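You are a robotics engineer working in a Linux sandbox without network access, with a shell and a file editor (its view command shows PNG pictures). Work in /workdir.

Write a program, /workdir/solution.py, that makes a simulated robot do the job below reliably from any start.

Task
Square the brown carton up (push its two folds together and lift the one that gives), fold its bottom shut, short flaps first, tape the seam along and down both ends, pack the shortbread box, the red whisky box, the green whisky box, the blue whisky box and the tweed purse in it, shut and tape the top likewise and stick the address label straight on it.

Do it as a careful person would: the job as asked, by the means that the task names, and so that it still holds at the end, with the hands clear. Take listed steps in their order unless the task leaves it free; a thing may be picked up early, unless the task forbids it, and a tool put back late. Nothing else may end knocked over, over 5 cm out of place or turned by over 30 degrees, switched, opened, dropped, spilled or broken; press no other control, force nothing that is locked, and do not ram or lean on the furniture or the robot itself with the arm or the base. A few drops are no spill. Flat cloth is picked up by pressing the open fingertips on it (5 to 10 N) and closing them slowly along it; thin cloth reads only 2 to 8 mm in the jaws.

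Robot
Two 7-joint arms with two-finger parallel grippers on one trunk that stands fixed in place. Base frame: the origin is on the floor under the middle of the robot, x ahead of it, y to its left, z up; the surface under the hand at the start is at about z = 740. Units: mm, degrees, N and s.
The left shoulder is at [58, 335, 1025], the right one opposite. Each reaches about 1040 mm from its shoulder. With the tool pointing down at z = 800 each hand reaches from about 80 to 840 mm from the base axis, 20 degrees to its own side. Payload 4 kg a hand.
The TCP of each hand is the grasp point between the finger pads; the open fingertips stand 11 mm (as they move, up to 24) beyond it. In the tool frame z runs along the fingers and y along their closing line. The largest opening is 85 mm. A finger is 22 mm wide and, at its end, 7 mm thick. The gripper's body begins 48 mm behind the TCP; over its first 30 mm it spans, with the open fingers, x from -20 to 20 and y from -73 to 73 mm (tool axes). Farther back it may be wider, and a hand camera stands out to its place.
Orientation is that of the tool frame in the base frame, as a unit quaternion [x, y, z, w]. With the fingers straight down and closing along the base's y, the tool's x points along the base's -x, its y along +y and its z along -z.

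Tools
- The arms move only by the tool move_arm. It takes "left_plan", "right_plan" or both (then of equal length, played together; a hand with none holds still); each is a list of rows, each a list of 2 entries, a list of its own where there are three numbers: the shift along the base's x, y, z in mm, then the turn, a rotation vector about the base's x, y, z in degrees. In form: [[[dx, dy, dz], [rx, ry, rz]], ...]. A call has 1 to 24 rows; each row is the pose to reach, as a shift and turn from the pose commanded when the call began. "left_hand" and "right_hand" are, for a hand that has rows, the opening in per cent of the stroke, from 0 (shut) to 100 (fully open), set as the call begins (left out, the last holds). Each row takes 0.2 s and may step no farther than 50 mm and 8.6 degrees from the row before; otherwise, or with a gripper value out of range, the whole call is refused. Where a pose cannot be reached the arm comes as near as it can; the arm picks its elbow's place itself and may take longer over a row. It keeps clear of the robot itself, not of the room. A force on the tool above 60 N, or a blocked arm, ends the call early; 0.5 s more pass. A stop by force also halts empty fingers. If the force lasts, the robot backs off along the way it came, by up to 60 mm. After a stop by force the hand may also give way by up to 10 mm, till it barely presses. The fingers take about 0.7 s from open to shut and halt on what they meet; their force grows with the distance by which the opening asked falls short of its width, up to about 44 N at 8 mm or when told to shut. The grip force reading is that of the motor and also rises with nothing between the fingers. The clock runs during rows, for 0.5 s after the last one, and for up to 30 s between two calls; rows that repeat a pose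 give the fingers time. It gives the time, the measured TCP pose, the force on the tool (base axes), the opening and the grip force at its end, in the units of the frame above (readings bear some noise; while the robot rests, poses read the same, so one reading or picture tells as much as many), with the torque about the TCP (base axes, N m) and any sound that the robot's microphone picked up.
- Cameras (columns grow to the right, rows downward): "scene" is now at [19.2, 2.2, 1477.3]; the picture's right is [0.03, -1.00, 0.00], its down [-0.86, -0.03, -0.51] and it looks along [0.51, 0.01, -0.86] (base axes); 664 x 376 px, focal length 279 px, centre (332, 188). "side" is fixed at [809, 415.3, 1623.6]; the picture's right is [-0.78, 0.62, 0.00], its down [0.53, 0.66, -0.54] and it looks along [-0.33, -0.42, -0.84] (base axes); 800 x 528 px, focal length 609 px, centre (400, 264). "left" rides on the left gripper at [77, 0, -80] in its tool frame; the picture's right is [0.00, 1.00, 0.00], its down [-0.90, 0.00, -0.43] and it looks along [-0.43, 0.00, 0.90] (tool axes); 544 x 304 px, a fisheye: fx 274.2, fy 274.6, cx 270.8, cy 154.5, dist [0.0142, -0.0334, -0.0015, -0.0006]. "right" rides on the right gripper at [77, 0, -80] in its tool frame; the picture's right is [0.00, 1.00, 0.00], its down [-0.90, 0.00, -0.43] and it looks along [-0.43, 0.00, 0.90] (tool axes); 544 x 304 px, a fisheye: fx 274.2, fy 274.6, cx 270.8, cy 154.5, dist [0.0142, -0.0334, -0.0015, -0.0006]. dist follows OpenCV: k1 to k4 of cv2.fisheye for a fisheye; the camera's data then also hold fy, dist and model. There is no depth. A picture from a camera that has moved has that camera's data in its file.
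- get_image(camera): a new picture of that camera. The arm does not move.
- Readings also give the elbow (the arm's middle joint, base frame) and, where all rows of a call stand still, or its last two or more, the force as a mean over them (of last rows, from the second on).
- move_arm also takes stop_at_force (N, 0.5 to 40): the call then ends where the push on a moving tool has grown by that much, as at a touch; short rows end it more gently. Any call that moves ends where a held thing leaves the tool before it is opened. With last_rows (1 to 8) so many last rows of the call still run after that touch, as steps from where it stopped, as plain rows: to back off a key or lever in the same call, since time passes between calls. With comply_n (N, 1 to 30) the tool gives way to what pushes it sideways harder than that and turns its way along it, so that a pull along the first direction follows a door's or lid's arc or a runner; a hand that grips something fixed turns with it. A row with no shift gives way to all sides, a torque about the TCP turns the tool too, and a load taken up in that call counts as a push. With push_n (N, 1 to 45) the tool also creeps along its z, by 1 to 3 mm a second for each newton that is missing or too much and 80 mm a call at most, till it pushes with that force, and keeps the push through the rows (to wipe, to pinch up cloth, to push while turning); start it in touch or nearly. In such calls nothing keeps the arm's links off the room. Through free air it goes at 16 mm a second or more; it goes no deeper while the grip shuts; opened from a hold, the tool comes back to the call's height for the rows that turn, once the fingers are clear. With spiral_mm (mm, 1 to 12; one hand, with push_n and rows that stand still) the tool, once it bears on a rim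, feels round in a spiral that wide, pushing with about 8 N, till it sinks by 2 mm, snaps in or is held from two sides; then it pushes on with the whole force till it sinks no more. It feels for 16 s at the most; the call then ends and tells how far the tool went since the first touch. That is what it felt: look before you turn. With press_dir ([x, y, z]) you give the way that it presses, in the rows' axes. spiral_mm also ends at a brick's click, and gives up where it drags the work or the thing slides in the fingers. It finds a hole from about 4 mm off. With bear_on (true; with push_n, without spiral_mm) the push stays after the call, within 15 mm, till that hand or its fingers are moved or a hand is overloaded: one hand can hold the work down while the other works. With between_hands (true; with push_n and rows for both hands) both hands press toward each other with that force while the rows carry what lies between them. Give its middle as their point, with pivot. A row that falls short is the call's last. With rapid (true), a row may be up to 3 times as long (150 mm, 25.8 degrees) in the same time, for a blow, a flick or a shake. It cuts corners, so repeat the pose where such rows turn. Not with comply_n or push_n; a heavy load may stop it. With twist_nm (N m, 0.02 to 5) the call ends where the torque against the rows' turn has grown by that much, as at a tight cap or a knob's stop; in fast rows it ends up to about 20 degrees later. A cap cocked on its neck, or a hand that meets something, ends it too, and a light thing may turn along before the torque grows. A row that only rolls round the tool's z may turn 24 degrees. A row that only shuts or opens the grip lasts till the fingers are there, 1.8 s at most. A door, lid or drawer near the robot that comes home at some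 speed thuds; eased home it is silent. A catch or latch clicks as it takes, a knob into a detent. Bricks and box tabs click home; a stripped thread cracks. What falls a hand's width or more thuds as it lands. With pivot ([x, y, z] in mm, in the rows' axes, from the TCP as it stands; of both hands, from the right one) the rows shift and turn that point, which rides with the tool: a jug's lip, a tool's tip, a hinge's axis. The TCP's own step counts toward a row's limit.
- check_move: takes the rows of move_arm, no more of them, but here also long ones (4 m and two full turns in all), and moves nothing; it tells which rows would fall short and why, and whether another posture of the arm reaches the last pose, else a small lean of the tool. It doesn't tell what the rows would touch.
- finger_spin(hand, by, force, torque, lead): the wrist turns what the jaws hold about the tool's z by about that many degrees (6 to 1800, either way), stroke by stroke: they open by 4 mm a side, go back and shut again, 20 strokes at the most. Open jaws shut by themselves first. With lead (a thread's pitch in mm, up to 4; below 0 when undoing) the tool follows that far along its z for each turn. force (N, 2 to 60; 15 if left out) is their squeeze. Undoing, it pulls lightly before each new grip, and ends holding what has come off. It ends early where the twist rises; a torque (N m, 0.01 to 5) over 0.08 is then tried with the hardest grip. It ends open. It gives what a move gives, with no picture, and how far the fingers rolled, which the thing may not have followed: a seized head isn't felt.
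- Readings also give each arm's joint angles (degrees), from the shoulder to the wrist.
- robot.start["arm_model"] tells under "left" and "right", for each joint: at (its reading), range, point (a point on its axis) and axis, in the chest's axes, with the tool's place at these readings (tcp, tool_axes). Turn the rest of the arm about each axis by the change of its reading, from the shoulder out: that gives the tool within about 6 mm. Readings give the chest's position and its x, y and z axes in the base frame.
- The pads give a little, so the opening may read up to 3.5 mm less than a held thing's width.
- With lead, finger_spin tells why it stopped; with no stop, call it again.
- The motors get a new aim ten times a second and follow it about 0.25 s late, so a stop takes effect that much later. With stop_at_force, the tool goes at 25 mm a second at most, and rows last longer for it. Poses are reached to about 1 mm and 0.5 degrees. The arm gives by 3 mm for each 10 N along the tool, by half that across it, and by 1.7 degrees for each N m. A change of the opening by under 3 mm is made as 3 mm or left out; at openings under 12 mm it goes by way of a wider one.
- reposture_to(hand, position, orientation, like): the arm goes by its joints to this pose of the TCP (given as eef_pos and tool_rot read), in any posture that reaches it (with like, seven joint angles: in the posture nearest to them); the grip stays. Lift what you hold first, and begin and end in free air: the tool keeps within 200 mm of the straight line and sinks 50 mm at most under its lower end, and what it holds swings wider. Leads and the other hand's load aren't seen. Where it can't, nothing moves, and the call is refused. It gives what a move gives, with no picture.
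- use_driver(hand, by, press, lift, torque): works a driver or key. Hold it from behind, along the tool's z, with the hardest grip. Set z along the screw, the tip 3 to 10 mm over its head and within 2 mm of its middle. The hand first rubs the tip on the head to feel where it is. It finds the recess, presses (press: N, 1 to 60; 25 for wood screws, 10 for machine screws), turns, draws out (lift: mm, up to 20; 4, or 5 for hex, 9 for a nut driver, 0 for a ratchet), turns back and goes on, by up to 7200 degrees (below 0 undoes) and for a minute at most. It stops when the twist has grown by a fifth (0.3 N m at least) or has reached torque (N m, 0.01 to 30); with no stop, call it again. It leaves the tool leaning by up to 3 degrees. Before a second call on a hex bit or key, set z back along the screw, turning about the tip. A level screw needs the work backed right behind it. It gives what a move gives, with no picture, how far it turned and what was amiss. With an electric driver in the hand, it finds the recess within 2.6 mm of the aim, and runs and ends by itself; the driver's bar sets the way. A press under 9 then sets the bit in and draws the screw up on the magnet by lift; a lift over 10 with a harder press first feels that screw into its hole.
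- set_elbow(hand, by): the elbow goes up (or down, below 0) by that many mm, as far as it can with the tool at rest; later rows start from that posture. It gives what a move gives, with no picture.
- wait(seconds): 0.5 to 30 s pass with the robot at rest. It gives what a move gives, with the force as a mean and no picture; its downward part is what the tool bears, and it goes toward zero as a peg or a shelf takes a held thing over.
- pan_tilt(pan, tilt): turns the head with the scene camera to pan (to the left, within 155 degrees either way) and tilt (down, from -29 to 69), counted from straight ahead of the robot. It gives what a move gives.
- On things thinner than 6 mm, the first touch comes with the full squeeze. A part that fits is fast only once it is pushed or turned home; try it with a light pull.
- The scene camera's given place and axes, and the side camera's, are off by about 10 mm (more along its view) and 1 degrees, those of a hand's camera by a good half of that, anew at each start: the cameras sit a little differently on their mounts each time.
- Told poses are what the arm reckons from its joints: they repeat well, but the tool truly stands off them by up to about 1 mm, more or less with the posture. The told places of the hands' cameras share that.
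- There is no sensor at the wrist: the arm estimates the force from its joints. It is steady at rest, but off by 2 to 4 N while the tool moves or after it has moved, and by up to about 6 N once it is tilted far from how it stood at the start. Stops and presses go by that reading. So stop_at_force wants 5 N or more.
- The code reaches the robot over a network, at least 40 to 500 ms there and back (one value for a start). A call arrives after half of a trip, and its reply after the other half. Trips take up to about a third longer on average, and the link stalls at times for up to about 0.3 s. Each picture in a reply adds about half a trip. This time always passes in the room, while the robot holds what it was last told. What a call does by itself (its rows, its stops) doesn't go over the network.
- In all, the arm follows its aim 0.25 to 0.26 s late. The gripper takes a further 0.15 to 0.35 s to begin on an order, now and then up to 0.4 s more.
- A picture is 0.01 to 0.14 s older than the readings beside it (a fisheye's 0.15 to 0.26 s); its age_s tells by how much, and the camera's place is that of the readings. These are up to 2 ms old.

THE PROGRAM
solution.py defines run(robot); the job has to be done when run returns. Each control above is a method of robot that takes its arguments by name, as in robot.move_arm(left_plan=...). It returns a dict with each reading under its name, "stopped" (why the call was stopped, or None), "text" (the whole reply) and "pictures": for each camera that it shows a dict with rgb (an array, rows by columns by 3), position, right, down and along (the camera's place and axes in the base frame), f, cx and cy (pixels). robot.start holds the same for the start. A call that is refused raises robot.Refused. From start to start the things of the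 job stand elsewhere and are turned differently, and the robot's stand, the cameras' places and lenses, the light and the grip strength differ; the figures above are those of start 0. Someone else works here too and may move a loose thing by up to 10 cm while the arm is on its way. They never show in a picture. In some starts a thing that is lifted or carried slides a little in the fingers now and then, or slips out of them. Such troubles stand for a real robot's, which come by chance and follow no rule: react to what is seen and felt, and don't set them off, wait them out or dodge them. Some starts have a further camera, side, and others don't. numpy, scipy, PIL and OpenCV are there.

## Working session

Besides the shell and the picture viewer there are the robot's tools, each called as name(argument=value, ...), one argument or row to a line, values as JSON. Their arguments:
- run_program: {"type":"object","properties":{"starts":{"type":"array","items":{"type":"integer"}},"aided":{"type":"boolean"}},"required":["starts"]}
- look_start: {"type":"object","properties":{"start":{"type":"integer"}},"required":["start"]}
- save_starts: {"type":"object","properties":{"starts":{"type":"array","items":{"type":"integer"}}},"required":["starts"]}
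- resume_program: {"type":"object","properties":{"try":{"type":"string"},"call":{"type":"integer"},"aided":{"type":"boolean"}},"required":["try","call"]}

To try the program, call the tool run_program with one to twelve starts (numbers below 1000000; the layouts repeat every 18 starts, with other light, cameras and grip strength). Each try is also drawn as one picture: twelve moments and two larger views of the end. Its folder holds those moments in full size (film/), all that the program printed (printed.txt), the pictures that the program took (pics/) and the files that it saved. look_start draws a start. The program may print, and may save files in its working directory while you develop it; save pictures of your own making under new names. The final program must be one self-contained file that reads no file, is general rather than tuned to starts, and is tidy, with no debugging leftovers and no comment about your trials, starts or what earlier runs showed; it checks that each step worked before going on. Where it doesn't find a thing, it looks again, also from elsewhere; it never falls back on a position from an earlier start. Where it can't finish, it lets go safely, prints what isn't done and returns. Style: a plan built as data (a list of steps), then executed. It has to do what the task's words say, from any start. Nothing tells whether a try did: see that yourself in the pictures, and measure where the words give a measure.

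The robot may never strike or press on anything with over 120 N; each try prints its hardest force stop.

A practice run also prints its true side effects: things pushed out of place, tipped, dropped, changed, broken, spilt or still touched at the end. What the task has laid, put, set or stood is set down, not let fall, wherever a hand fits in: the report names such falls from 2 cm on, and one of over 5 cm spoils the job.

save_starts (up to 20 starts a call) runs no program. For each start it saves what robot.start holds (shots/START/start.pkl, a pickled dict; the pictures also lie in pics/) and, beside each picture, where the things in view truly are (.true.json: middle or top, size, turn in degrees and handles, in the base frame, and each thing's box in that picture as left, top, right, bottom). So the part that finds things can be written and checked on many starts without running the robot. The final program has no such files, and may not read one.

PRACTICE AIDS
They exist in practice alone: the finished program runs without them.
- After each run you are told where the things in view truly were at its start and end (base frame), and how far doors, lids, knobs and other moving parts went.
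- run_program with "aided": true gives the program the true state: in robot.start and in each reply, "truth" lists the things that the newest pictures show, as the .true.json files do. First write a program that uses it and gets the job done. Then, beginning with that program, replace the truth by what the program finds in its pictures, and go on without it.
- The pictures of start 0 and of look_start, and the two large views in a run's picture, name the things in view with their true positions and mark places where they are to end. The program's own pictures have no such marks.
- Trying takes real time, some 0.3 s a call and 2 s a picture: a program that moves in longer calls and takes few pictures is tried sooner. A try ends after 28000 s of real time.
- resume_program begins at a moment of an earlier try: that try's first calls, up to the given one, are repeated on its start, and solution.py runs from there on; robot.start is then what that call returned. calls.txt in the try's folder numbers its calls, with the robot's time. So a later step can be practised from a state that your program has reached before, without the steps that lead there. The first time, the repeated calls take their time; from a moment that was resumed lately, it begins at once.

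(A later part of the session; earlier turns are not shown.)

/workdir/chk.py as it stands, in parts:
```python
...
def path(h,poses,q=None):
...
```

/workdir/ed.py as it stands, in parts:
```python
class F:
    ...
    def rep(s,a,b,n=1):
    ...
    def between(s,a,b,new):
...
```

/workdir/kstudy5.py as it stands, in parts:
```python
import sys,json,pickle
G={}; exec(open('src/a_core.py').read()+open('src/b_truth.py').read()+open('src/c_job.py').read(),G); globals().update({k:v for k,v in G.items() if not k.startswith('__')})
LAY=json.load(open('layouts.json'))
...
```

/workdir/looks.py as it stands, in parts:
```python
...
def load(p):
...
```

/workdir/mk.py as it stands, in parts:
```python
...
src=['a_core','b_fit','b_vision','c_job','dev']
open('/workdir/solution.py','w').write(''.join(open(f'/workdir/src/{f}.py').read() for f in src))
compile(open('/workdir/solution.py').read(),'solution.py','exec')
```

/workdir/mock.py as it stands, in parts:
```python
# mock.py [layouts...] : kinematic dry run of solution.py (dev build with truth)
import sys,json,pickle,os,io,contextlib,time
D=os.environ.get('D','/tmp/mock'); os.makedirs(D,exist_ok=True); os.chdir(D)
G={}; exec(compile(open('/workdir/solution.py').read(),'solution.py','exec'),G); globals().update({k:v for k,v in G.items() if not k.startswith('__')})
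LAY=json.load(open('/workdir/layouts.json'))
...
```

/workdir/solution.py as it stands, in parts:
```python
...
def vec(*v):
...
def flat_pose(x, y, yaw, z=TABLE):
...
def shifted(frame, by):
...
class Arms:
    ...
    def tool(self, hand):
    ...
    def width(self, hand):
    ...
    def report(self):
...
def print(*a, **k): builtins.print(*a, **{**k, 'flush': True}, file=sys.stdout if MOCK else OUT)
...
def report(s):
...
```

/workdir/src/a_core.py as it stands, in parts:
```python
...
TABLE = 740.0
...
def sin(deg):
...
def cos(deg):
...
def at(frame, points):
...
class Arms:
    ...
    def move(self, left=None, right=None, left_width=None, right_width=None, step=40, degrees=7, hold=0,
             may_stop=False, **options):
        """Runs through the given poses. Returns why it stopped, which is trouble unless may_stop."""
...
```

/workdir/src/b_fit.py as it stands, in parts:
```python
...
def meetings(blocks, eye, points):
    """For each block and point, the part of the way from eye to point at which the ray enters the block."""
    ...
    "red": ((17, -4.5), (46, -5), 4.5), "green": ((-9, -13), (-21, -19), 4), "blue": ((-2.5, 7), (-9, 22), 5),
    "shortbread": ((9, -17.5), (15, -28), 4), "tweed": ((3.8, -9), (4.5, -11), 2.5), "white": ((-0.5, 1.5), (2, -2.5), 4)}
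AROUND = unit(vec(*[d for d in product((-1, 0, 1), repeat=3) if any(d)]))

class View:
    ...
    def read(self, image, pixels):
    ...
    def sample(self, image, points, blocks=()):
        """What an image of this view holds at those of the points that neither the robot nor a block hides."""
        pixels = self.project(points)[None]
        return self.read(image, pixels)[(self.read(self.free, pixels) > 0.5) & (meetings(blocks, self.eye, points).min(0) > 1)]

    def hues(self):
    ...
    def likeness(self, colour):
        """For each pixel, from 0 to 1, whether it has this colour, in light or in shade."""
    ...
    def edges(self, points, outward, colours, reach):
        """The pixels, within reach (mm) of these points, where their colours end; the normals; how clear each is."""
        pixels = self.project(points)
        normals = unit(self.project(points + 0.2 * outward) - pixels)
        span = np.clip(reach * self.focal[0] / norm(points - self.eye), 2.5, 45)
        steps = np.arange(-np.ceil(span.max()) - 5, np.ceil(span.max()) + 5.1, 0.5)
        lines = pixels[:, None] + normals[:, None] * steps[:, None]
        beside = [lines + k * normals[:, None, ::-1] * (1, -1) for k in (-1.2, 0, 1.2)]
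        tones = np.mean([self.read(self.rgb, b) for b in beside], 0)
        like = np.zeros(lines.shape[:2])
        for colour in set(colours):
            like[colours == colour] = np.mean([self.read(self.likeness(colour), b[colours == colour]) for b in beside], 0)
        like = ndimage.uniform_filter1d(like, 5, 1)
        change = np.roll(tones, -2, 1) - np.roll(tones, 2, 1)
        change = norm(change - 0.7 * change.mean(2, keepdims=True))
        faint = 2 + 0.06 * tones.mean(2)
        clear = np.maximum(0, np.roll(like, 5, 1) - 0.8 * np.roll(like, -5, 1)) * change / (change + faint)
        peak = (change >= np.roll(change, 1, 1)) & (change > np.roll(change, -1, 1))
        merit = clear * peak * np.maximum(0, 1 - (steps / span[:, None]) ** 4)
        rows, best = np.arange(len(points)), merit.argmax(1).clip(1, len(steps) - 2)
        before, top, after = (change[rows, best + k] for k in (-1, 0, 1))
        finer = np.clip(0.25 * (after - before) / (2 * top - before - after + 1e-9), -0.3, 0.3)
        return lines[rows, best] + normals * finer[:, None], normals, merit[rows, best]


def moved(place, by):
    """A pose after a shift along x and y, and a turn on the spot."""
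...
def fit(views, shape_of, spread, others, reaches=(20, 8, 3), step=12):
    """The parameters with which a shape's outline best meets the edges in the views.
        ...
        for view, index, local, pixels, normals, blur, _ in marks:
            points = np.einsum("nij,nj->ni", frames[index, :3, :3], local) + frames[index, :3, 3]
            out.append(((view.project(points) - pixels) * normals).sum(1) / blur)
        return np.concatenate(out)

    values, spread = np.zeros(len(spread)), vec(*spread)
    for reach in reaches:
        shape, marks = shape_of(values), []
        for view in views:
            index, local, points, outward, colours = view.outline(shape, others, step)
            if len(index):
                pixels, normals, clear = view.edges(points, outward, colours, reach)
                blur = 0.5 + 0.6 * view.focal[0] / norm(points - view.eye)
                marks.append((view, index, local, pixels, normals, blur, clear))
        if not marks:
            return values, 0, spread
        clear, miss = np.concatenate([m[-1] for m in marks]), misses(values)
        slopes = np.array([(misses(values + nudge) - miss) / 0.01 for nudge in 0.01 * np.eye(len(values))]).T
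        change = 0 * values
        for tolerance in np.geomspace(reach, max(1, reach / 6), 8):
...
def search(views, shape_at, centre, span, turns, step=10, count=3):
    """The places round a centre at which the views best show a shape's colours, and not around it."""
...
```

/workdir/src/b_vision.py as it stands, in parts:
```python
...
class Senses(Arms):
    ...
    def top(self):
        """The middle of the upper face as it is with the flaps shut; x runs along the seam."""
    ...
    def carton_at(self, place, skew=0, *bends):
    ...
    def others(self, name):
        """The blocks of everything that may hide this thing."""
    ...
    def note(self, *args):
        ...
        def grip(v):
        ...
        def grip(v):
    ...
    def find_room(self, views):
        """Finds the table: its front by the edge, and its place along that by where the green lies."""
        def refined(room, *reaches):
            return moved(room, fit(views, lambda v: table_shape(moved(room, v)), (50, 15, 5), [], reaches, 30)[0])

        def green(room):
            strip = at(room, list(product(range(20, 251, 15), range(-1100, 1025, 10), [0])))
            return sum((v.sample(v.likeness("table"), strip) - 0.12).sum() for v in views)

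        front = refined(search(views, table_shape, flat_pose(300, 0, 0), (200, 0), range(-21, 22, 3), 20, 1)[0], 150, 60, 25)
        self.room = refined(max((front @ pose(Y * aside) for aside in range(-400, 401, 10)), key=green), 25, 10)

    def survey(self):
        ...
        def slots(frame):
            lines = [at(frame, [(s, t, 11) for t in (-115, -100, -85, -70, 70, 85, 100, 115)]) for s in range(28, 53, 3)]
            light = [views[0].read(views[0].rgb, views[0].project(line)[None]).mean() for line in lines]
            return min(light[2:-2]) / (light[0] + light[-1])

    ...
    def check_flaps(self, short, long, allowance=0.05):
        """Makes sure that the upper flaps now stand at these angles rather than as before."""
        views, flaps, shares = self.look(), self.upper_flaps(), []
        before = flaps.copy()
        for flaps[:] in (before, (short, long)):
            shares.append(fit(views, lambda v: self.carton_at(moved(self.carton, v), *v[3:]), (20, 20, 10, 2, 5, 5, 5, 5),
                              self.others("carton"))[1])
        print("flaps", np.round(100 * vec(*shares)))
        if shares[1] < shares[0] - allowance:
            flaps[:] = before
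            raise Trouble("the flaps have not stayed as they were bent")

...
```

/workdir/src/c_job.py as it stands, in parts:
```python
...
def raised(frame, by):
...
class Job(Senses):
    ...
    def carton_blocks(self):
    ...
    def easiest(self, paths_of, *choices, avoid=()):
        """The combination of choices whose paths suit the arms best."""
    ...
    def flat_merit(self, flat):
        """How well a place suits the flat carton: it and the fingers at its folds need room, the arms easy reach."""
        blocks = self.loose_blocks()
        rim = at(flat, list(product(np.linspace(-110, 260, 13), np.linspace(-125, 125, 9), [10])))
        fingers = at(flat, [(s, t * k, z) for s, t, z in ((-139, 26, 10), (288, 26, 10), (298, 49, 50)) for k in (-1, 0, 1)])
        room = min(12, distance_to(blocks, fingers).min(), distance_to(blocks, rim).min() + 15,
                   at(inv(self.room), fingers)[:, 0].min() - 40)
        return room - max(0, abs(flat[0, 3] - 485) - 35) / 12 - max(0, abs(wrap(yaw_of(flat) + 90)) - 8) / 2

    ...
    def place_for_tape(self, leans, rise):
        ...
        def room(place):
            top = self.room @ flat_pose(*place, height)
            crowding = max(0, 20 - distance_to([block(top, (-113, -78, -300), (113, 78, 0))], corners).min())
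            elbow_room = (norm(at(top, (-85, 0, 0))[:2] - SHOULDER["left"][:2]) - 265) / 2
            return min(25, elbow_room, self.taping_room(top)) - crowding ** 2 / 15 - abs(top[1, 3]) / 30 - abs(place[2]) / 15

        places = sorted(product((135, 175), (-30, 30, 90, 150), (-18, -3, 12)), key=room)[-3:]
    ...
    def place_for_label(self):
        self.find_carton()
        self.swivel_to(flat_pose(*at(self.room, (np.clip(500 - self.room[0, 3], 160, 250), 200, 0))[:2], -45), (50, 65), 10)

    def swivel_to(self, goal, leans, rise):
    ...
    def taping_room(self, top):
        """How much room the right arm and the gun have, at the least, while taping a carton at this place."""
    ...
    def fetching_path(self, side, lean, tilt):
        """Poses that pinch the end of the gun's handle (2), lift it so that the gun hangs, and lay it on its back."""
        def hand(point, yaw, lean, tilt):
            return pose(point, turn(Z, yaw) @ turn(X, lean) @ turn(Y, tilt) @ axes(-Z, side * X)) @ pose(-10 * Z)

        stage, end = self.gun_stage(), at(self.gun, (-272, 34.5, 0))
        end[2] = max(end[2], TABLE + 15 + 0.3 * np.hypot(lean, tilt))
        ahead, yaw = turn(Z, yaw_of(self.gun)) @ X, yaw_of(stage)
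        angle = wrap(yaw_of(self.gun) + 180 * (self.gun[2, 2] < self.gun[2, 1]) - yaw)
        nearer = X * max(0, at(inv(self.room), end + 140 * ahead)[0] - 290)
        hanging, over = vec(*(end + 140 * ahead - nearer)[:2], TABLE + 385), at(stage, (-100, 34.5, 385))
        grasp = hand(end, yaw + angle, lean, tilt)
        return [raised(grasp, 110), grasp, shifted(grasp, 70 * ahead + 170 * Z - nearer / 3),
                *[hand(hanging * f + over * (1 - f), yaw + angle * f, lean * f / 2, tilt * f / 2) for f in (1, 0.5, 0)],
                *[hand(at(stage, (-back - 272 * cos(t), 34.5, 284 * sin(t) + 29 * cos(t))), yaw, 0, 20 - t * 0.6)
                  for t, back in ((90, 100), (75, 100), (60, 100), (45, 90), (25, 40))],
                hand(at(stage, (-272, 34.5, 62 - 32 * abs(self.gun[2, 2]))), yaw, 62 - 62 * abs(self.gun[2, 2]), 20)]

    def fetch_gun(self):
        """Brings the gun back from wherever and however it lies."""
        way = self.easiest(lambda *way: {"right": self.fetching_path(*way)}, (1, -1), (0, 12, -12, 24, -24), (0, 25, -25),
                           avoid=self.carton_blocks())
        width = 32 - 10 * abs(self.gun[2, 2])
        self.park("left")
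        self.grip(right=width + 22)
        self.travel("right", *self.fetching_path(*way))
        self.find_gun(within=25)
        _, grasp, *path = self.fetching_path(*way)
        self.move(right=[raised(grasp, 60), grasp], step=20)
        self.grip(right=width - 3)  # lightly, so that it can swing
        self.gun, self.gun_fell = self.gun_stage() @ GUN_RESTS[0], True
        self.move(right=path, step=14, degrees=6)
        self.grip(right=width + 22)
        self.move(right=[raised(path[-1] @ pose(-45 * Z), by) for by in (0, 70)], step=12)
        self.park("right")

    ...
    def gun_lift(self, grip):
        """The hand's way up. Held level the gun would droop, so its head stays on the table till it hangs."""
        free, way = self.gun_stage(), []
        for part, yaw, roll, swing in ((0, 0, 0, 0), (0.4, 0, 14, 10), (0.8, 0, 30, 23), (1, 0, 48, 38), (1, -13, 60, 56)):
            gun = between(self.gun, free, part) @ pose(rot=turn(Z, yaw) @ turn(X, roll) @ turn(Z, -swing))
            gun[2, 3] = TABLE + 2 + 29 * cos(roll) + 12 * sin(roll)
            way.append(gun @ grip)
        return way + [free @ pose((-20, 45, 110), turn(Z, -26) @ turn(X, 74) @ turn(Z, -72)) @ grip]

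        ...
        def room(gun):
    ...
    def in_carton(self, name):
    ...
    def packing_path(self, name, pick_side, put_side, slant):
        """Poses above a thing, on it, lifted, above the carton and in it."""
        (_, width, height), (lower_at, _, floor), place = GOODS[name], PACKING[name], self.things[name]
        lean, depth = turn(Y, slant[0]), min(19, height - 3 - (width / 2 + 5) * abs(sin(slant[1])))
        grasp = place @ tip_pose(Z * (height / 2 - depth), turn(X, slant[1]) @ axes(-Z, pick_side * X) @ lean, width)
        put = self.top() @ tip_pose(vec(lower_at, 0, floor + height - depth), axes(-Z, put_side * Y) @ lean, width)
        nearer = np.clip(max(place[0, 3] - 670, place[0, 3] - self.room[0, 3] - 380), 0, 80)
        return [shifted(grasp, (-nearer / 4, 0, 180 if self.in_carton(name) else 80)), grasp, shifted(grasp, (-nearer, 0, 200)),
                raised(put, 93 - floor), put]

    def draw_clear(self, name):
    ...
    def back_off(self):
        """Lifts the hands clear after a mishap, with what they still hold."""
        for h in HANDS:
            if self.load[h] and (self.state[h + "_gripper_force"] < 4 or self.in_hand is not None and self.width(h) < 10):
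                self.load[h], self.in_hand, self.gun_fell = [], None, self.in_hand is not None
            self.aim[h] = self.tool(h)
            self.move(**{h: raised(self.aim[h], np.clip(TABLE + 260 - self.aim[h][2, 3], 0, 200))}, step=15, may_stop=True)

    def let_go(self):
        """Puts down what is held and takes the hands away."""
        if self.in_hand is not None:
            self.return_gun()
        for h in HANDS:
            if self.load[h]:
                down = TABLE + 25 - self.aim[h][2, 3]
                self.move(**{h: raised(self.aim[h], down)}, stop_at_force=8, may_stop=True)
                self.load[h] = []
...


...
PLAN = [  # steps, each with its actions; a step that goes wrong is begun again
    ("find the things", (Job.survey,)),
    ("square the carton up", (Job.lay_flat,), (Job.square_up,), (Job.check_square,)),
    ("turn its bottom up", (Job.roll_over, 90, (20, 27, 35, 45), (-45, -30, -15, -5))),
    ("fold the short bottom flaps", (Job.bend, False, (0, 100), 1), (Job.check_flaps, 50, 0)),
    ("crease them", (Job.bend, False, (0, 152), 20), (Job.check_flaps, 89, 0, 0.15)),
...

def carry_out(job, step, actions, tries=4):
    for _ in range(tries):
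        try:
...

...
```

```bash
cd /workdir && cat > e.py <<'EOF'
from ed import F
with F('src/c_job.py') as f:
    f.rep("at(self.gun, (-272, 34.5, 0))\n        end[2] = max(end[2], TABLE", "at(self.gun, (-264, 34.5, 0))\n        end[2] = max(end[2] - 4, TABLE")
    f.between("                *[hand(at(stage, (-back - 272", "    def fetch_gun", '''                *[hand(at(stage, (-back - 264 * cos(t), 34.5, 276 * sin(t) + 29 * cos(t))), yaw, 0, 20 - t * 0.72)
                  for t, back in ((75, 100), (60, 100), (45, 90), (25, 40))],
                hand(at(stage, (-264, 34.5, 60 - 33 * abs(self.gun[2, 2]))), yaw, 62 - 62 * abs(self.gun[2, 2]), 20)]

''')
    f.rep("        self.move(right=path, step=14, degrees=6)\n", "        self.move(right=path[:2], step=14, degrees=6)\n        self.grip(right=0)\n        self.move(right=path[2:], step=14, degrees=6)\n")
EOF
cat ed.py; python e.py; grep -n "print(" src/[abc]_[cfvj]*.py | cut -c1-150; grep -n "report\|note" src/[abc]_[cfvj]*.py | cut -c1-150; awk 'length>120{print FILENAME":"FNR": "length}' src/[abc]_[cfvj]*.py; sed -n 378,408p src/c_job.py
```

```text
class F:
    def __init__(s,p): s.p='/workdir/'+p; s.s=open(s.p).read()
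    def rep(s,a,b,n=1):
        assert a in s.s,a
        s.s=s.s.replace(a,b) if n==0 else s.s.replace(a,b,n)
    def between(s,a,b,new):
        i=s.s.index(a); j=s.s.index(b,i); s.s=s.s[:i]+new+s.s[j:]
    def __enter__(s): return s
    def __exit__(s,t,*a):
        if t is None: open(s.p,'w').write(s.s)
src/b_vision.py:163:        print("held label", values, round(100 * share))
src/b_vision.py:259:        print("flaps", np.round(100 * vec(*shares)))
src/b_vision.py:283:        print("tape", np.round(in_light), in_shade)
src/b_vision.py:291:        print(colour, round(100 * share))
src/b_vision.py:300:        print("label", on_top[:3, 3], wrap(yaw_of(on_top), 180))
src/c_job.py:247:        print("place", place, round(room(place)))
src/c_job.py:528:            print("wall", round(along, 1), round(push, 1), round(self.width("right") - width, 1), self.roller())
src/c_job.py:548:        print(self.roller(), self.force("right"), self.width("right"))
src/c_job.py:629:        print("grip", self.state[h + "_gripper_force"], self.width(h))
src/c_job.py:818:            print(f"{step}: {news}")
src/c_job.py:820:            print(f"{step}: {trouble}")
src/c_job.py:830:            print("Not done:", "; ".join(step for step, *_ in PLAN[k:]))
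src/c_job.py:832:    print("The parcel is packed, taped and labelled.")
src/a_core.py:298:            self.report()
src/a_core.py:316:    def report(self):
src/a_core.py:415:                self.report()
src/b_vision.py:85:            self.note(name, moved(guess, values), values, share, doubt)
src/b_vision.py:90:    def note(self, *args):
src/b_vision.py:148:            self.note("held gun", tool @ inv(grip(guess + values)), guess + values, share, doubt)
src/b_vision.py:199:        self.note("flat carton", self.flat, values, share, doubt)
src/b_fit.py:99: 122
src/b_fit.py:137: 127
src/b_fit.py:185: 122
src/b_vision.py:212: 125
src/b_vision.py:223: 121
src/b_vision.py:257: 122
src/b_vision.py:269: 131
src/c_job.py:82: 125
src/c_job.py:242: 125
src/c_job.py:252: 124
src/c_job.py:393: 122
src/c_job.py:439: 123
src/c_job.py:574: 128
src/c_job.py:732: 122
src/c_job.py:735: 123
        stage, end = self.gun_stage(), at(self.gun, (-264, 34.5, 0))
        end[2] = max(end[2] - 4, TABLE + 15 + 0.3 * np.hypot(lean, tilt))
        ahead, yaw = turn(Z, yaw_of(self.gun)) @ X, yaw_of(stage)
        angle = wrap(yaw_of(self.gun) + 180 * (self.gun[2, 2] < self.gun[2, 1]) - yaw)
        nearer = X * max(0, at(inv(self.room), end + 140 * ahead)[0] - 290)
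        hanging, over = vec(*(end + 140 * ahead - nearer)[:2], TABLE + 385), at(stage, (-100, 34.5, 385))
        grasp = hand(end, yaw + angle, lean, tilt)
        return [raised(grasp, 110), grasp, shifted(grasp, 70 * ahead + 170 * Z - nearer / 3),
                *[hand(hanging * f + over * (1 - f), yaw + angle * f, lean * f / 2, tilt * f / 2) for f in (1, 0.5, 0)],
                *[hand(at(stage, (-back - 264 * cos(t), 34.5, 276 * sin(t) + 29 * cos(t))), yaw, 0, 20 - t * 0.72)
                  for t, back in ((75, 100), (60, 100), (45, 90), (25, 40))],
                hand(at(stage, (-264, 34.5, 60 - 33 * abs(self.gun[2, 2]))), yaw, 62 - 62 * abs(self.gun[2, 2]), 20)]

    def fetch_gun(self):
        """Brings the gun back from wherever and however it lies."""
        way = self.easiest(lambda *way: {"right": self.fetching_path(*way)}, (1, -1), (0, 12, -12, 24, -24), (0, 25, -25),
                           avoid=self.carton_blocks())
        width = 32 - 10 * abs(self.gun[2, 2])
        self.park("left")
        self.grip(right=width + 22)
        self.travel("right", *self.fetching_path(*way))
        self.find_gun(within=25)
        _, grasp, *path = self.fetching_path(*way)
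        self.move(right=[raised(grasp, 60), grasp], step=20)
        self.grip(right=width - 3)  # lightly, so that it can swing
        self.gun, self.gun_fell = self.gun_stage() @ GUN_RESTS[0], True
        self.move(right=path[:2], step=14, degrees=6)
        self.grip(right=0)
        self.move(right=path[2:], step=14, degrees=6)
        self.grip(right=width + 22)
        self.move(right=[raised(path[-1] @ pose(-45 * Z), by) for by in (0, 70)], step=12)
```

```bash
cd /workdir && cat > e.py <<'EOF'
from ed import F
with F('src/b_fit.py') as f:
    f.rep('''"tweed": ((3.8, -9), (4.5, -11), 2.5), "white": ((-0.5, 1.5), (2, -2.5), 4)}''', '''"tweed": ((3.8, -9), (4.5, -11), 2.5),
    "white": ((-0.5, 1.5), (2, -2.5), 4)}''')
    f.rep('''        return self.read(image, pixels)[(self.read(self.free, pixels) > 0.5) & (meetings(blocks, self.eye, points).min(0) > 1)]
''', '''        in_sight = meetings(blocks, self.eye, points).min(0) > 1
        return self.read(image, pixels)[(self.read(self.free, pixels) > 0.5) & in_sight]
''')
    f.rep('''            like[colours == colour] = np.mean([self.read(self.likeness(colour), b[colours == colour]) for b in beside], 0)
''', '''            these = colours == colour
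            like[these] = np.mean([self.read(self.likeness(colour), b[these]) for b in beside], 0)
''')
with F('src/b_vision.py') as f:
    f.rep('''        front = refined(search(views, table_shape, flat_pose(300, 0, 0), (200, 0), range(-21, 22, 3), 20, 1)[0], 150, 60, 25)
''', '''        rough, = search(views, table_shape, flat_pose(300, 0, 0), (200, 0), range(-21, 22, 3), 20, 1)
        front = refined(rough, 150, 60, 25)
''')
    f.rep('''            lines = [at(frame, [(s, t, 11) for t in (-115, -100, -85, -70, 70, 85, 100, 115)]) for s in range(28, 53, 3)]
''', '''            across = (-115, -100, -85, -70, 70, 85, 100, 115)
            lines = [at(frame, [(s, t, 11) for t in across]) for s in range(28, 53, 3)]
''')
    f.rep('''            shares.append(fit(views, lambda v: self.carton_at(moved(self.carton, v), *v[3:]), (20, 20, 10, 2, 5, 5, 5, 5),
                              self.others("carton"))[1])
''', '''            shares.append(fit(views, lambda v: self.carton_at(moved(self.carton, v), *v[3:]),
                              (20, 20, 10, 2, 5, 5, 5, 5), self.others("carton"))[1])
''')
    f.rep('''        for view in views:
            on, beside = (view.sample(view.hues() @ np.float32((1, -1)), at(self.top(), list(product(
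                [along], np.r_[asides, -asides], height + vec(-3, 0, 3)))), walls) for asides in (vec(6, 10, 14), vec(34, 39, 44)))
''', '''        patches = [at(self.top(), list(product([along], np.r_[asides, -asides], height + vec(-3, 0, 3))))
                   for asides in (vec(6, 10, 14), vec(34, 39, 44))]
        for view in views:
            on, beside = (view.sample(view.hues() @ np.float32((1, -1)), patch, walls) for patch in patches)
''')
with F('src/c_job.py') as f:
    f.rep('''        fingers = at(flat, [(s, t * k, z) for s, t, z in ((-139, 26, 10), (288, 26, 10), (298, 49, 50)) for k in (-1, 0, 1)])
''', '''        corners = (-139, 26, 10), (288, 26, 10), (298, 49, 50)
        fingers = at(flat, [(s, t * k, z) for s, t, z in corners for k in (-1, 0, 1)])
''')
    f.rep('''            return min(25, elbow_room, self.taping_room(top)) - crowding ** 2 / 15 - abs(top[1, 3]) / 30 - abs(place[2]) / 15
''', '''            askew = abs(top[1, 3]) / 30 + abs(place[2]) / 15
            return min(25, elbow_room, self.taping_room(top)) - crowding ** 2 / 15 - askew
''')
    f.rep('''        self.swivel_to(flat_pose(*at(self.room, (np.clip(500 - self.room[0, 3], 160, 250), 200, 0))[:2], -45), (50, 65), 10)
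''', '''        spot = at(self.room, (np.clip(500 - self.room[0, 3], 160, 250), 200, 0))
        self.swivel_to(flat_pose(*spot[:2], -45), (50, 65), 10)
''')
    f.rep('''        way = self.easiest(lambda *way: {"right": self.fetching_path(*way)}, (1, -1), (0, 12, -12, 24, -24), (0, 25, -25),
                           avoid=self.carton_blocks())
''', '''        way = self.easiest(lambda *way: {"right": self.fetching_path(*way)},
                           (1, -1), (0, 12, -12, 24, -24), (0, 25, -25), avoid=self.carton_blocks())
''')
    f.rep('''        for part, yaw, roll, swing in ((0, 0, 0, 0), (0.4, 0, 14, 10), (0.8, 0, 30, 23), (1, 0, 48, 38), (1, -13, 60, 56)):
''', '''        stages = (0, 0, 0, 0), (0.4, 0, 14, 10), (0.8, 0, 30, 23), (1, 0, 48, 38), (1, -13, 60, 56)
        for part, yaw, roll, swing in stages:
''')
    f.rep('''        return [shifted(grasp, (-nearer / 4, 0, 180 if self.in_carton(name) else 80)), grasp, shifted(grasp, (-nearer, 0, 200)),
                raised(put, 93 - floor), put]
''', '''        above = shifted(grasp, (-nearer / 4, 0, 180 if self.in_carton(name) else 80))
        return [above, grasp, shifted(grasp, (-nearer, 0, 200)), raised(put, 93 - floor), put]
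''')
    f.between('''            if self.load[h] and (self.state[h + "_gripper_force"] < 4''', '''    def let_go''', '''            empty = self.state[h + "_gripper_force"] < 4 or self.in_hand is not None and self.width(h) < 10
            if self.load[h] and empty:
                self.load[h], self.in_hand, self.gun_fell = [], None, self.in_hand is not None
            self.aim[h] = self.tool(h)
            rise = np.clip(TABLE + 260 - self.aim[h][2, 3], 0, 200)
            self.move(**{h: raised(self.aim[h], rise)}, step=15, may_stop=True)

''')
EOF
python e.py
cat > mkfinal.py <<'EOF'
# builds the tidy, self-contained solution.py
import re
HEAD = '''"""Makes up a flat carton, packs five things in it, tapes it shut and labels it.

PLAN, near the end, lists the steps. Things are found by fitting block models to the edges in the pictures of the
head camera and the two hand cameras. Poses are 4 x 4 matrices in the base frame; units are mm, degrees and N.
"""
'''
s = ''.join(open(f'/workdir/src/{f}.py').read() for f in ('a_core', 'b_fit', 'b_vision', 'c_job'))
s = s.replace('    def report(self):\n        pass\n\n', '').replace('    def note(self, *args):\n        pass\n\n', '')
body, tail = s.split('def carry_out(')
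body = re.sub(r'^ *(print\(|self\.report\(|self\.note\().*\n', '', body, flags=re.M)
s = HEAD + body + 'def carry_out(' + tail
compile(s, 'solution.py', 'exec')
open('/workdir/solution.py', 'w').write(s)
print(len(s.splitlines()), 'lines; too long:', [i + 1 for i, l in enumerate(s.splitlines()) if len(l) > 120])
EOF
python mkfinal.py; python undef.py | grep -v LOG; python -m pyflakes solution.py 2>&1 | head; sed -n 1,30p mock.py | cut -c1-200
```

```text
1841 lines; too long: []
undefined self top
unused run
python3.13: No module named pyflakes
# mock.py [layouts...] : kinematic dry run of solution.py (dev build with truth)
import sys,json,pickle,os,io,contextlib,time
D=os.environ.get('D','/tmp/mock'); os.makedirs(D,exist_ok=True); os.chdir(D)
G={}; exec(compile(open('/workdir/solution.py').read(),'solution.py','exec'),G); globals().update({k:v for k,v in G.items() if not k.startswith('__')})
LAY=json.load(open('/workdir/layouts.json'))
class Mock:
    class Refused(Exception): pass
    def __init__(s,k):
        s.start=pickle.load(open(f'/workdir/shots/{k}/start.pkl','rb')); s.start['truth']=LAY[str(k)]['truth']
        s.q={h:vec(*s.start[h+'_joint angles']) for h in HANDS}; s.w={h:85 for h in HANDS}; s.t=0; s.job=None; s.worst={}; s.step=''; s.gl={}
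        s.cmd={h:tool_at(h,s.q[h]) for h in HANDS}; s.start.update(s.reply())
    def reply(s,stopped=None):
        r={'stopped':stopped,'text':'','time':s.t,'pictures':{}}
        for h in HANDS:
            T=tool_at(h,s.q[h]); r.update({h+'_eef_pos':T[:3,3].tolist(),h+'_tool_rot':Rotation.from_matrix(T[:3,:3]).as_quat().tolist(),h+'_joint angles':s.q[h].tolist(),h+'_ft_force':[0,0,0],h+'_tor
        return r
    def note(s,tracks):
        n=max(len(t) for t in tracks.values()); T={h:tracks.get(h,np.repeat(s.q[h][None],n,0)) for h in HANDS}
        B={h:arm_balls(h,T[h],s.job.load[h]) for h in HANDS}; w=s.worst.setdefault(s.step,{})
        def put(k,v,x=''):
            if v<w.get(k,1e9): w[k]=v; WH[s.step,k]=str([x.lineno for x in traceback.extract_stack() if x.filename=='solution.py'][0]-OFF)+x
        D=norm(B['left'][0][:,:,None]-B['right'][0][:,None])-B['left'][1][:,None]-B['right'][1]
        put('arms',min(D[:,:10].min(),D[:,:,:10].min())); put('hands',D[:,:22,:22].min())
        if s.job.in_hand is not None and 'right' in tracks:
            p=forward('right',T['right'])[0]; s.gl[s.step]=s.gl.get(s.step,0)+int(norm(np.diff(p,axis=0)).sum())
        for h in tracks:
            put('J'+h[0],joint_margin(T[h]).min(),'j%d'%(1+np.minimum(T[h]-LOW,HIGH-T[h]).min(0).argmin())); D=np.array([(distance_to([b],B[h][0])-B[h][1]).min(0) for b in s.job.fixed_blocks()[1:]+OWN
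            put('tab'+h[0],(B[h][0][:,:,2]-B[h][1]-TABLE)[:,np.r_[:10,12:len(HAND_BALLS)+10]].min())
    def move_arm(s,**kw):
        tr={}; miss=0
```

```bash
cd /workdir && python mk.py && head -c 600 vis.py; echo; head -c 500 replay.py; echo; timeout 300 python tapetest.py 69.4 2>&1 | tail -5 | cut -c1-200; timeout 250 python mock.py 3 2>&1 | tail -3 | cut -c1-400
```

```text
# offline vision helpers
import os,sys,json,time
os.environ['OMP_NUM_THREADS']=os.environ['OPENBLAS_NUM_THREADS']='1'
from looks import *
for f in ('a_core','b_fit','b_vision','c_job'):
    p=f'/workdir/src/{f}.py'
    if os.path.exists('/workdir/src/b_vision.py') or f in ('a_core','b_fit'): exec(compile(open(p).read(),p,'exec'))
np.set_printoptions(precision=1,suppress=True,linewidth=170)
RUNS=['054_start10','054_start4']+[f'055_start{k}' for k in (3,19,22,24,25,26,29,32)]
def ints(v): return ','.join(str(int(round(x))) for x in v)
def truth(L,n): return [t for t in L['truth'] if t['name']==n
# replay.py run [shift] : find_* on recorded looks, from a disturbed prior, against the truth
exec(open('/workdir/vis.py').read())
rng=np.random.default_rng(1)
def true_pose(L,j):
    tag=L['tag']
    if tag=='flat':
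        for c in truth(L,'brown carton')[:1]: return flat_pose(*c['centre'][:2],c['yaw'])
    if tag=='gun':
        for c in truth(L,'red tape gun')[:1]: return flat_pose(*c['centre'][:2],c['yaw'])@pose((142,-51,29))
    if tag=='label':
        for c in truth(L,'address label')[:1
69.4 0 11 18 20 20 20 21 21 21 | 21 20 21 21 21 21 21 21 22 22 22 22 23 | 6 6 6 5 5 |
69.4 1 12 13 14 14 15 15 15 16 | 20 20 20 21 21 21 21 21 21 22 22 22 23 | 10 10 9 8 6 |
3 t=1234 gun 2705 2946  pack5{Jl=3@637j4 rooml=-5@637b4/22}
```

```bash
cd /workdir && python mkfinal.py && cp solution.py final_071.py && df -h /workdir | tail -1 && du -sh runs
```

```text
1841 lines; too long: []
/dev/vda        252G  8.7G   73G  11% /
7.2G	runs
```

run_program(
  starts=[54,55,56,57,58,59,60,61,62,63,64,65],
)

```text
start 54: the program ran to its end; ended at 1236 s after 707 calls; force stops 0; side effects: none; picture: runs/071_start54/film.png
truly, at the start (base frame, mm): brown carton middle [483.0, -17.0, 742.0], turned -86.0 degrees; shortbread box middle [566.0, 215.0, 758.0], turned -105.0 degrees; brown carton inside top [439.0, -21.0, 818.0], turned -86.0 degrees; whisky box middle [333.0, 197.0, 758.0], turned 94.0 degrees; whisky box middle [403.0, 183.0, 758.0], turned -85.0 degrees; whisky box middle [678.0, 57.0, 758.0], turned -149.0 degrees; tweed purse middle [722.0, 212.0, 752.0], turned 54.0 degrees; address label middle [710.0, -386.0, 815.0], turned -101.0 degrees; blue connector middle [495.0, 341.0, 748.0], turned 176.0 degrees; red connector middle [445.0, 344.0, 748.0], turned 176.0 degrees; white connector middle [395.0, 347.0, 748.0], turned 176.0 degrees; brown carton back wall middle [495.0, -167.0, 751.0], turned to 178.0 degrees (shut 90.0, open 0.0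); brown carton back bottom flap middle [406.0, -173.0, 751.0], turned to 0.0 degrees (shut 90.0, open 0.0); yellow connector middle [348.0, 350.0, 748.0], turned 176.0 degrees; brown carton left wall middle [481.0, 18.0, 748.0], turned to 2.0 degrees (shut 90.0, open 0.0); brown carton left top flap middle [565.0, 24.0, 748.0], turned to 0.0 degrees (shut 90.0, open 0.0)
truly, at the end (base frame, mm): brown carton middle [568.0, 189.0, 792.0], turned -48.0 degrees; shortbread box middle [460.0, 195.0, 765.0], turned 42.0 degrees; brown carton inside top [511.0, 138.0, 748.0], turned -48.0 degrees; whisky box middle [502.0, 146.0, 761.0], turned 43.0 degrees; whisky box middle [540.0, 107.0, 765.0], turned -138.0 degrees; whisky box middle [489.0, 161.0, 799.0], turned 42.0 degrees; tweed purse middle [534.0, 114.0, 795.0], turned -139.0 degrees; address label middle [488.0, 112.0, 845.0], turned 42.0 degrees; oak stave middle [458.0, -487.0, 815.0], turned -4.0 degrees; oak stave middle [455.0, -524.0, 815.0], turned -4.0 degrees; oak stave middle [453.0, -561.0, 815.0], turned -4.0 degrees; yellow connector middle [348.0, 350.0, 748.0], turned 176.0 degrees; oak stave middle [522.0, -491.0, 815.0], turned -4.0 degrees; white connector middle [395.0, 347.0, 748.0], turned 176.0 degrees; brown carton left top flap middle [464.0, 191.0, 839.0], turned to 89.8 degrees (shut 90.0, open 0.0); oak stave middle [519.0, -528.0, 815.0], turned -4.0 degrees
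truly, parts that move: brown carton back wall turns from 90 (shut) to 0 (open) degrees: 178 at the start, 45.3 to 178 on the way, 92.5 at the end; brown carton back bottom flap turns from 90 (shut) to 0 (open) degrees: 0 at the start, -0.1 to 90.3 on the way, 90 at the end; brown carton left wall turns from 90 (shut) to 0 (open) degrees: 2 at the start, 2 to 96.5 on the way, 87.5 at the end; brown carton left top flap turns from 90 (shut) to 0 (open) degrees: 0 at the start, 0 to 97.4 on the way, 89.8 at the end; brown carton right bottom flap turns from 90 (shut) to 0 (open) degrees: -0 at the start, -0 to 149.3 on the way, 89.7 at the end; brown carton right wall turns from 90 (shut) to 0 (open) degrees: 2 at the start, 2 to 134.7 on the way, 87.5 at the end; brown carton front bottom flap turns from 90 (shut) to 0 (open) degrees: 0 at the start, -0.7 to 90.3 on the way, 90 at the end; brown carton left bottom flap turns from 90 (shut) to 0 (open) degrees: 0 at the start, 0 to 149 on the way, 89.7 at the end
The parcel is packed, taped and labelled.

start 55: the program ran to its end; ended at 1513 s after 764 calls; force stops 1, the hardest at 64 N; side effects: parcel front top is still touched; tape gun is still touched; picture: runs/071_start55/film.png
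truly, at the start (base frame, mm): brown carton middle [442.0, 50.0, 742.0], turned -95.0 degrees; shortbread box middle [674.0, 105.0, 758.0], turned 13.0 degrees; brown carton inside top [397.0, 54.0, 818.0], turned -95.0 degrees; whisky box middle [348.0, 270.0, 758.0], turned -96.0 degrees; whisky box middle [417.0, 263.0, 758.0], turned -94.0 degrees; whisky box middle [487.0, 257.0, 758.0], turned -97.0 degrees; tweed purse middle [627.0, 5.0, 752.0], turned -96.0 degrees; address label middle [657.0, -332.0, 815.0], turned -95.0 degrees; brown carton back top flap middle [516.0, -108.0, 751.0], turned to 0.0 degrees (shut 90.0, open 0.0); brown carton back wall middle [428.0, -99.0, 751.0], turned to 178.0 degrees (shut 90.0, open 0.0); red tape gun middle [438.0, -291.0, 769.0], turned -5.0 degrees; blue connector middle [496.0, 396.0, 748.0], turned 175.0 degrees; red connector middle [446.0, 400.0, 748.0], turned 175.0 degrees; brown carton back bottom flap middle [339.0, -91.0, 751.0], turned to 0.0 degrees (shut 90.0, open 0.0); white connector middle [396.0, 405.0, 748.0], turned 175.0 degrees; brown carton front top flap middle [530.0, 42.0, 742.0], turned to 0.0 degrees (shut 90.0, open 0.0)
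truly, at the end (base frame, mm): brown carton middle [356.0, 437.0, 955.0], turned 0.0 degrees; shortbread box middle [282.0, 384.0, 869.0], turned -90.0 degrees; brown carton inside top [357.0, 410.0, 870.0], turned 0.0 degrees; whisky box middle [342.0, 391.0, 871.0], turned 87.0 degrees; whisky box middle [405.0, 384.0, 871.0], turned 89.0 degrees; whisky box middle [327.0, 362.0, 893.0], turned -90.0 degrees; tweed purse middle [401.0, 356.0, 886.0], turned 91.0 degrees; address label middle [657.0, -332.0, 815.0], turned -95.0 degrees; brown carton front top flap middle [354.0, 401.0, 1031.0], turned to -39.6 degrees (shut 90.0, open 0.0); brown carton left top flap middle [281.0, 347.0, 937.0], turned to 87.9 degrees (shut 90.0, open 0.0); brown carton right top flap middle [428.0, 347.0, 942.0], turned to 85.6 degrees (shut 90.0, open 0.0); brown carton back top flap middle [353.0, 293.0, 927.0], turned to 47.9 degrees (shut 90.0, open 0.0); brown carton front bottom flap middle [357.0, 443.0, 892.0], turned to 89.5 degrees (shut 90.0, open 0.0); brown carton left wall middle [243.0, 380.0, 901.0], turned to 91.3 degrees (shut 90.0, open 0.0); brown carton left bottom flap middle [282.0, 411.0, 867.0], turned to 89.7 degrees (shut 90.0, open 0.0); brown carton right wall middle [467.0, 380.0, 905.0], turned to 91.3 degrees (shut 90.0, open 0.0)
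truly, parts that move: brown carton back top flap turns from 90 (shut) to 0 (open) degrees: 0 at the start, -58.1 to 90.3 on the way, 47.9 at the end; brown carton back wall turns from 90 (shut) to 0 (open) degrees: 178 at the start, 45 to 178 on the way, 92.5 at the end; brown carton back bottom flap turns from 90 (shut) to 0 (open) degrees: 0 at the start, -1.5 to 90.3 on the way, 90 at the end; brown carton front top flap turns from 90 (shut) to 0 (open) degrees: 0 at the start, -57.5 to 90.3 on the way, -39.6 at the end; brown carton left top flap turns from 90 (shut) to 0 (open) degrees: 0 at the start, 0 to 93.2 on the way, 87.9 at the end; brown carton front bottom flap turns from 90 (shut) to 0 (open) degrees: 0 at the start, -1.5 to 90.3 on the way, 89.5 at the end; brown carton left bottom flap turns from 90 (shut) to 0 (open) degrees: 0 at the start, 0 to 148.2 on the way, 89.7 at the end; brown carton right bottom flap turns from 90 (shut) to 0 (open) degrees: -0 at the start, -0 to 149.4 on the way, 89.9 at the end
tape the bottom: stopped in row 19 (right hand): the held thing left the tool; the commanded pose is now the measured one
tape the top: stopped in row 10 (left hand): the force on the tool passed its limit at 64 N (the readings are from after the stop); the commanded pose is now the measured one
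tape the top: the carton is not to be seen
tape the top: the carton is not to be seen
tape the top: the carton is not to be seen
let go: the right hand fell short
Not done: tape the top; turn the parcel for the label; stick the label on; put the gun back; check the label

start 56: the program ran to its end; ended at 1505 s after 719 calls; force stops 0; side effects: none; picture: runs/071_start56/film.png
truly, at the start (base frame, mm): brown carton middle [503.0, 200.0, 742.0], turned -87.0 degrees; shortbread box middle [741.0, 212.0, 758.0], turned 91.0 degrees; brown carton inside top [458.0, 198.0, 818.0], turned -87.0 degrees; whisky box middle [379.0, 404.0, 758.0], turned -88.0 degrees; whisky box middle [448.0, 408.0, 758.0], turned -86.0 degrees; whisky box middle [706.0, 312.0, 758.0], turned 17.0 degrees; tweed purse middle [761.0, 431.0, 752.0], turned -17.0 degrees; address label middle [770.0, -147.0, 815.0], turned -87.0 degrees; blue connector middle [507.0, 550.0, 748.0], turned -177.0 degrees; red connector middle [457.0, 547.0, 748.0], turned -177.0 degrees; white connector middle [407.0, 545.0, 748.0], turned -177.0 degrees; yellow connector middle [359.0, 543.0, 748.0], turned -177.0 degrees; brown carton back bottom flap middle [421.0, 46.0, 751.0], turned to 0.0 degrees (shut 90.0, open 0.0); brown carton back wall middle [510.0, 51.0, 751.0], turned to 178.0 degrees (shut 90.0, open 0.0); red tape gun middle [548.0, -138.0, 769.0], turned 3.0 degrees; brown carton back top flap middle [599.0, 55.0, 751.0], turned to 0.0 degrees (shut 90.0, open 0.0)
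truly, at the end (base frame, mm): brown carton middle [544.0, 384.0, 792.0], turned -47.0 degrees; shortbread box middle [436.0, 387.0, 765.0], turned 44.0 degrees; brown carton inside top [488.0, 332.0, 748.0], turned -47.0 degrees; whisky box middle [478.0, 339.0, 761.0], turned -137.0 degrees; whisky box middle [516.0, 300.0, 765.0], turned -137.0 degrees; whisky box middle [465.0, 352.0, 799.0], turned -136.0 degrees; tweed purse middle [512.0, 308.0, 795.0], turned -137.0 degrees; address label middle [464.0, 305.0, 845.0], turned 44.0 degrees; brown carton left top flap middle [441.0, 384.0, 839.0], turned to 89.8 degrees (shut 90.0, open 0.0); brown carton back top flap middle [464.0, 301.0, 843.0], turned to 90.1 degrees (shut 90.0, open 0.0); brown carton left wall middle [413.0, 411.0, 792.0], turned to 87.5 degrees (shut 90.0, open 0.0); brown carton front top flap middle [516.0, 358.0, 843.0], turned to 90.1 degrees (shut 90.0, open 0.0); brown carton back wall middle [436.0, 275.0, 792.0], turned to 92.5 degrees (shut 90.0, open 0.0); brown carton right top flap middle [539.0, 274.0, 839.0], turned to 89.8 degrees (shut 90.0, open 0.0); brown carton left bottom flap middle [441.0, 384.0, 745.0], turned to 89.7 degrees (shut 90.0, open 0.0); cask lid middle [453.0, -465.0, 757.0], turned 93.0 degrees
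truly, parts that move: brown carton back bottom flap turns from 90 (shut) to 0 (open) degrees: 0 at the start, 0 to 90.3 on the way, 90 at the end; brown carton back wall turns from 90 (shut) to 0 (open) degrees: 178 at the start, 45 to 178 on the way, 92.5 at the end; brown carton back top flap turns from 90 (shut) to 0 (open) degrees: 0 at the start, -54.1 to 90.3 on the way, 90.1 at the end; brown carton left bottom flap turns from 90 (shut) to 0 (open) degrees: 0 at the start, 0 to 148.9 on the way, 89.7 at the end; brown carton left top flap turns from 90 (shut) to 0 (open) degrees: 0 at the start, 0 to 90 on the way, 89.8 at the end; brown carton front top flap turns from 90 (shut) to 0 (open) degrees: 0 at the start, -60.9 to 90.3 on the way, 90.1 at the end; brown carton left wall turns from 90 (shut) to 0 (open) degrees: 2 at the start, 2 to 97.8 on the way, 87.5 at the end; brown carton right wall turns from 90 (shut) to 0 (open) degrees: 2 at the start, 2 to 135 on the way, 87.5 at the end
The parcel is packed, taped and labelled.

start 57: the program ran to its end; ended at 118 s after 65 calls; force stops 0; side effects: none; picture: runs/071_start57/film.png
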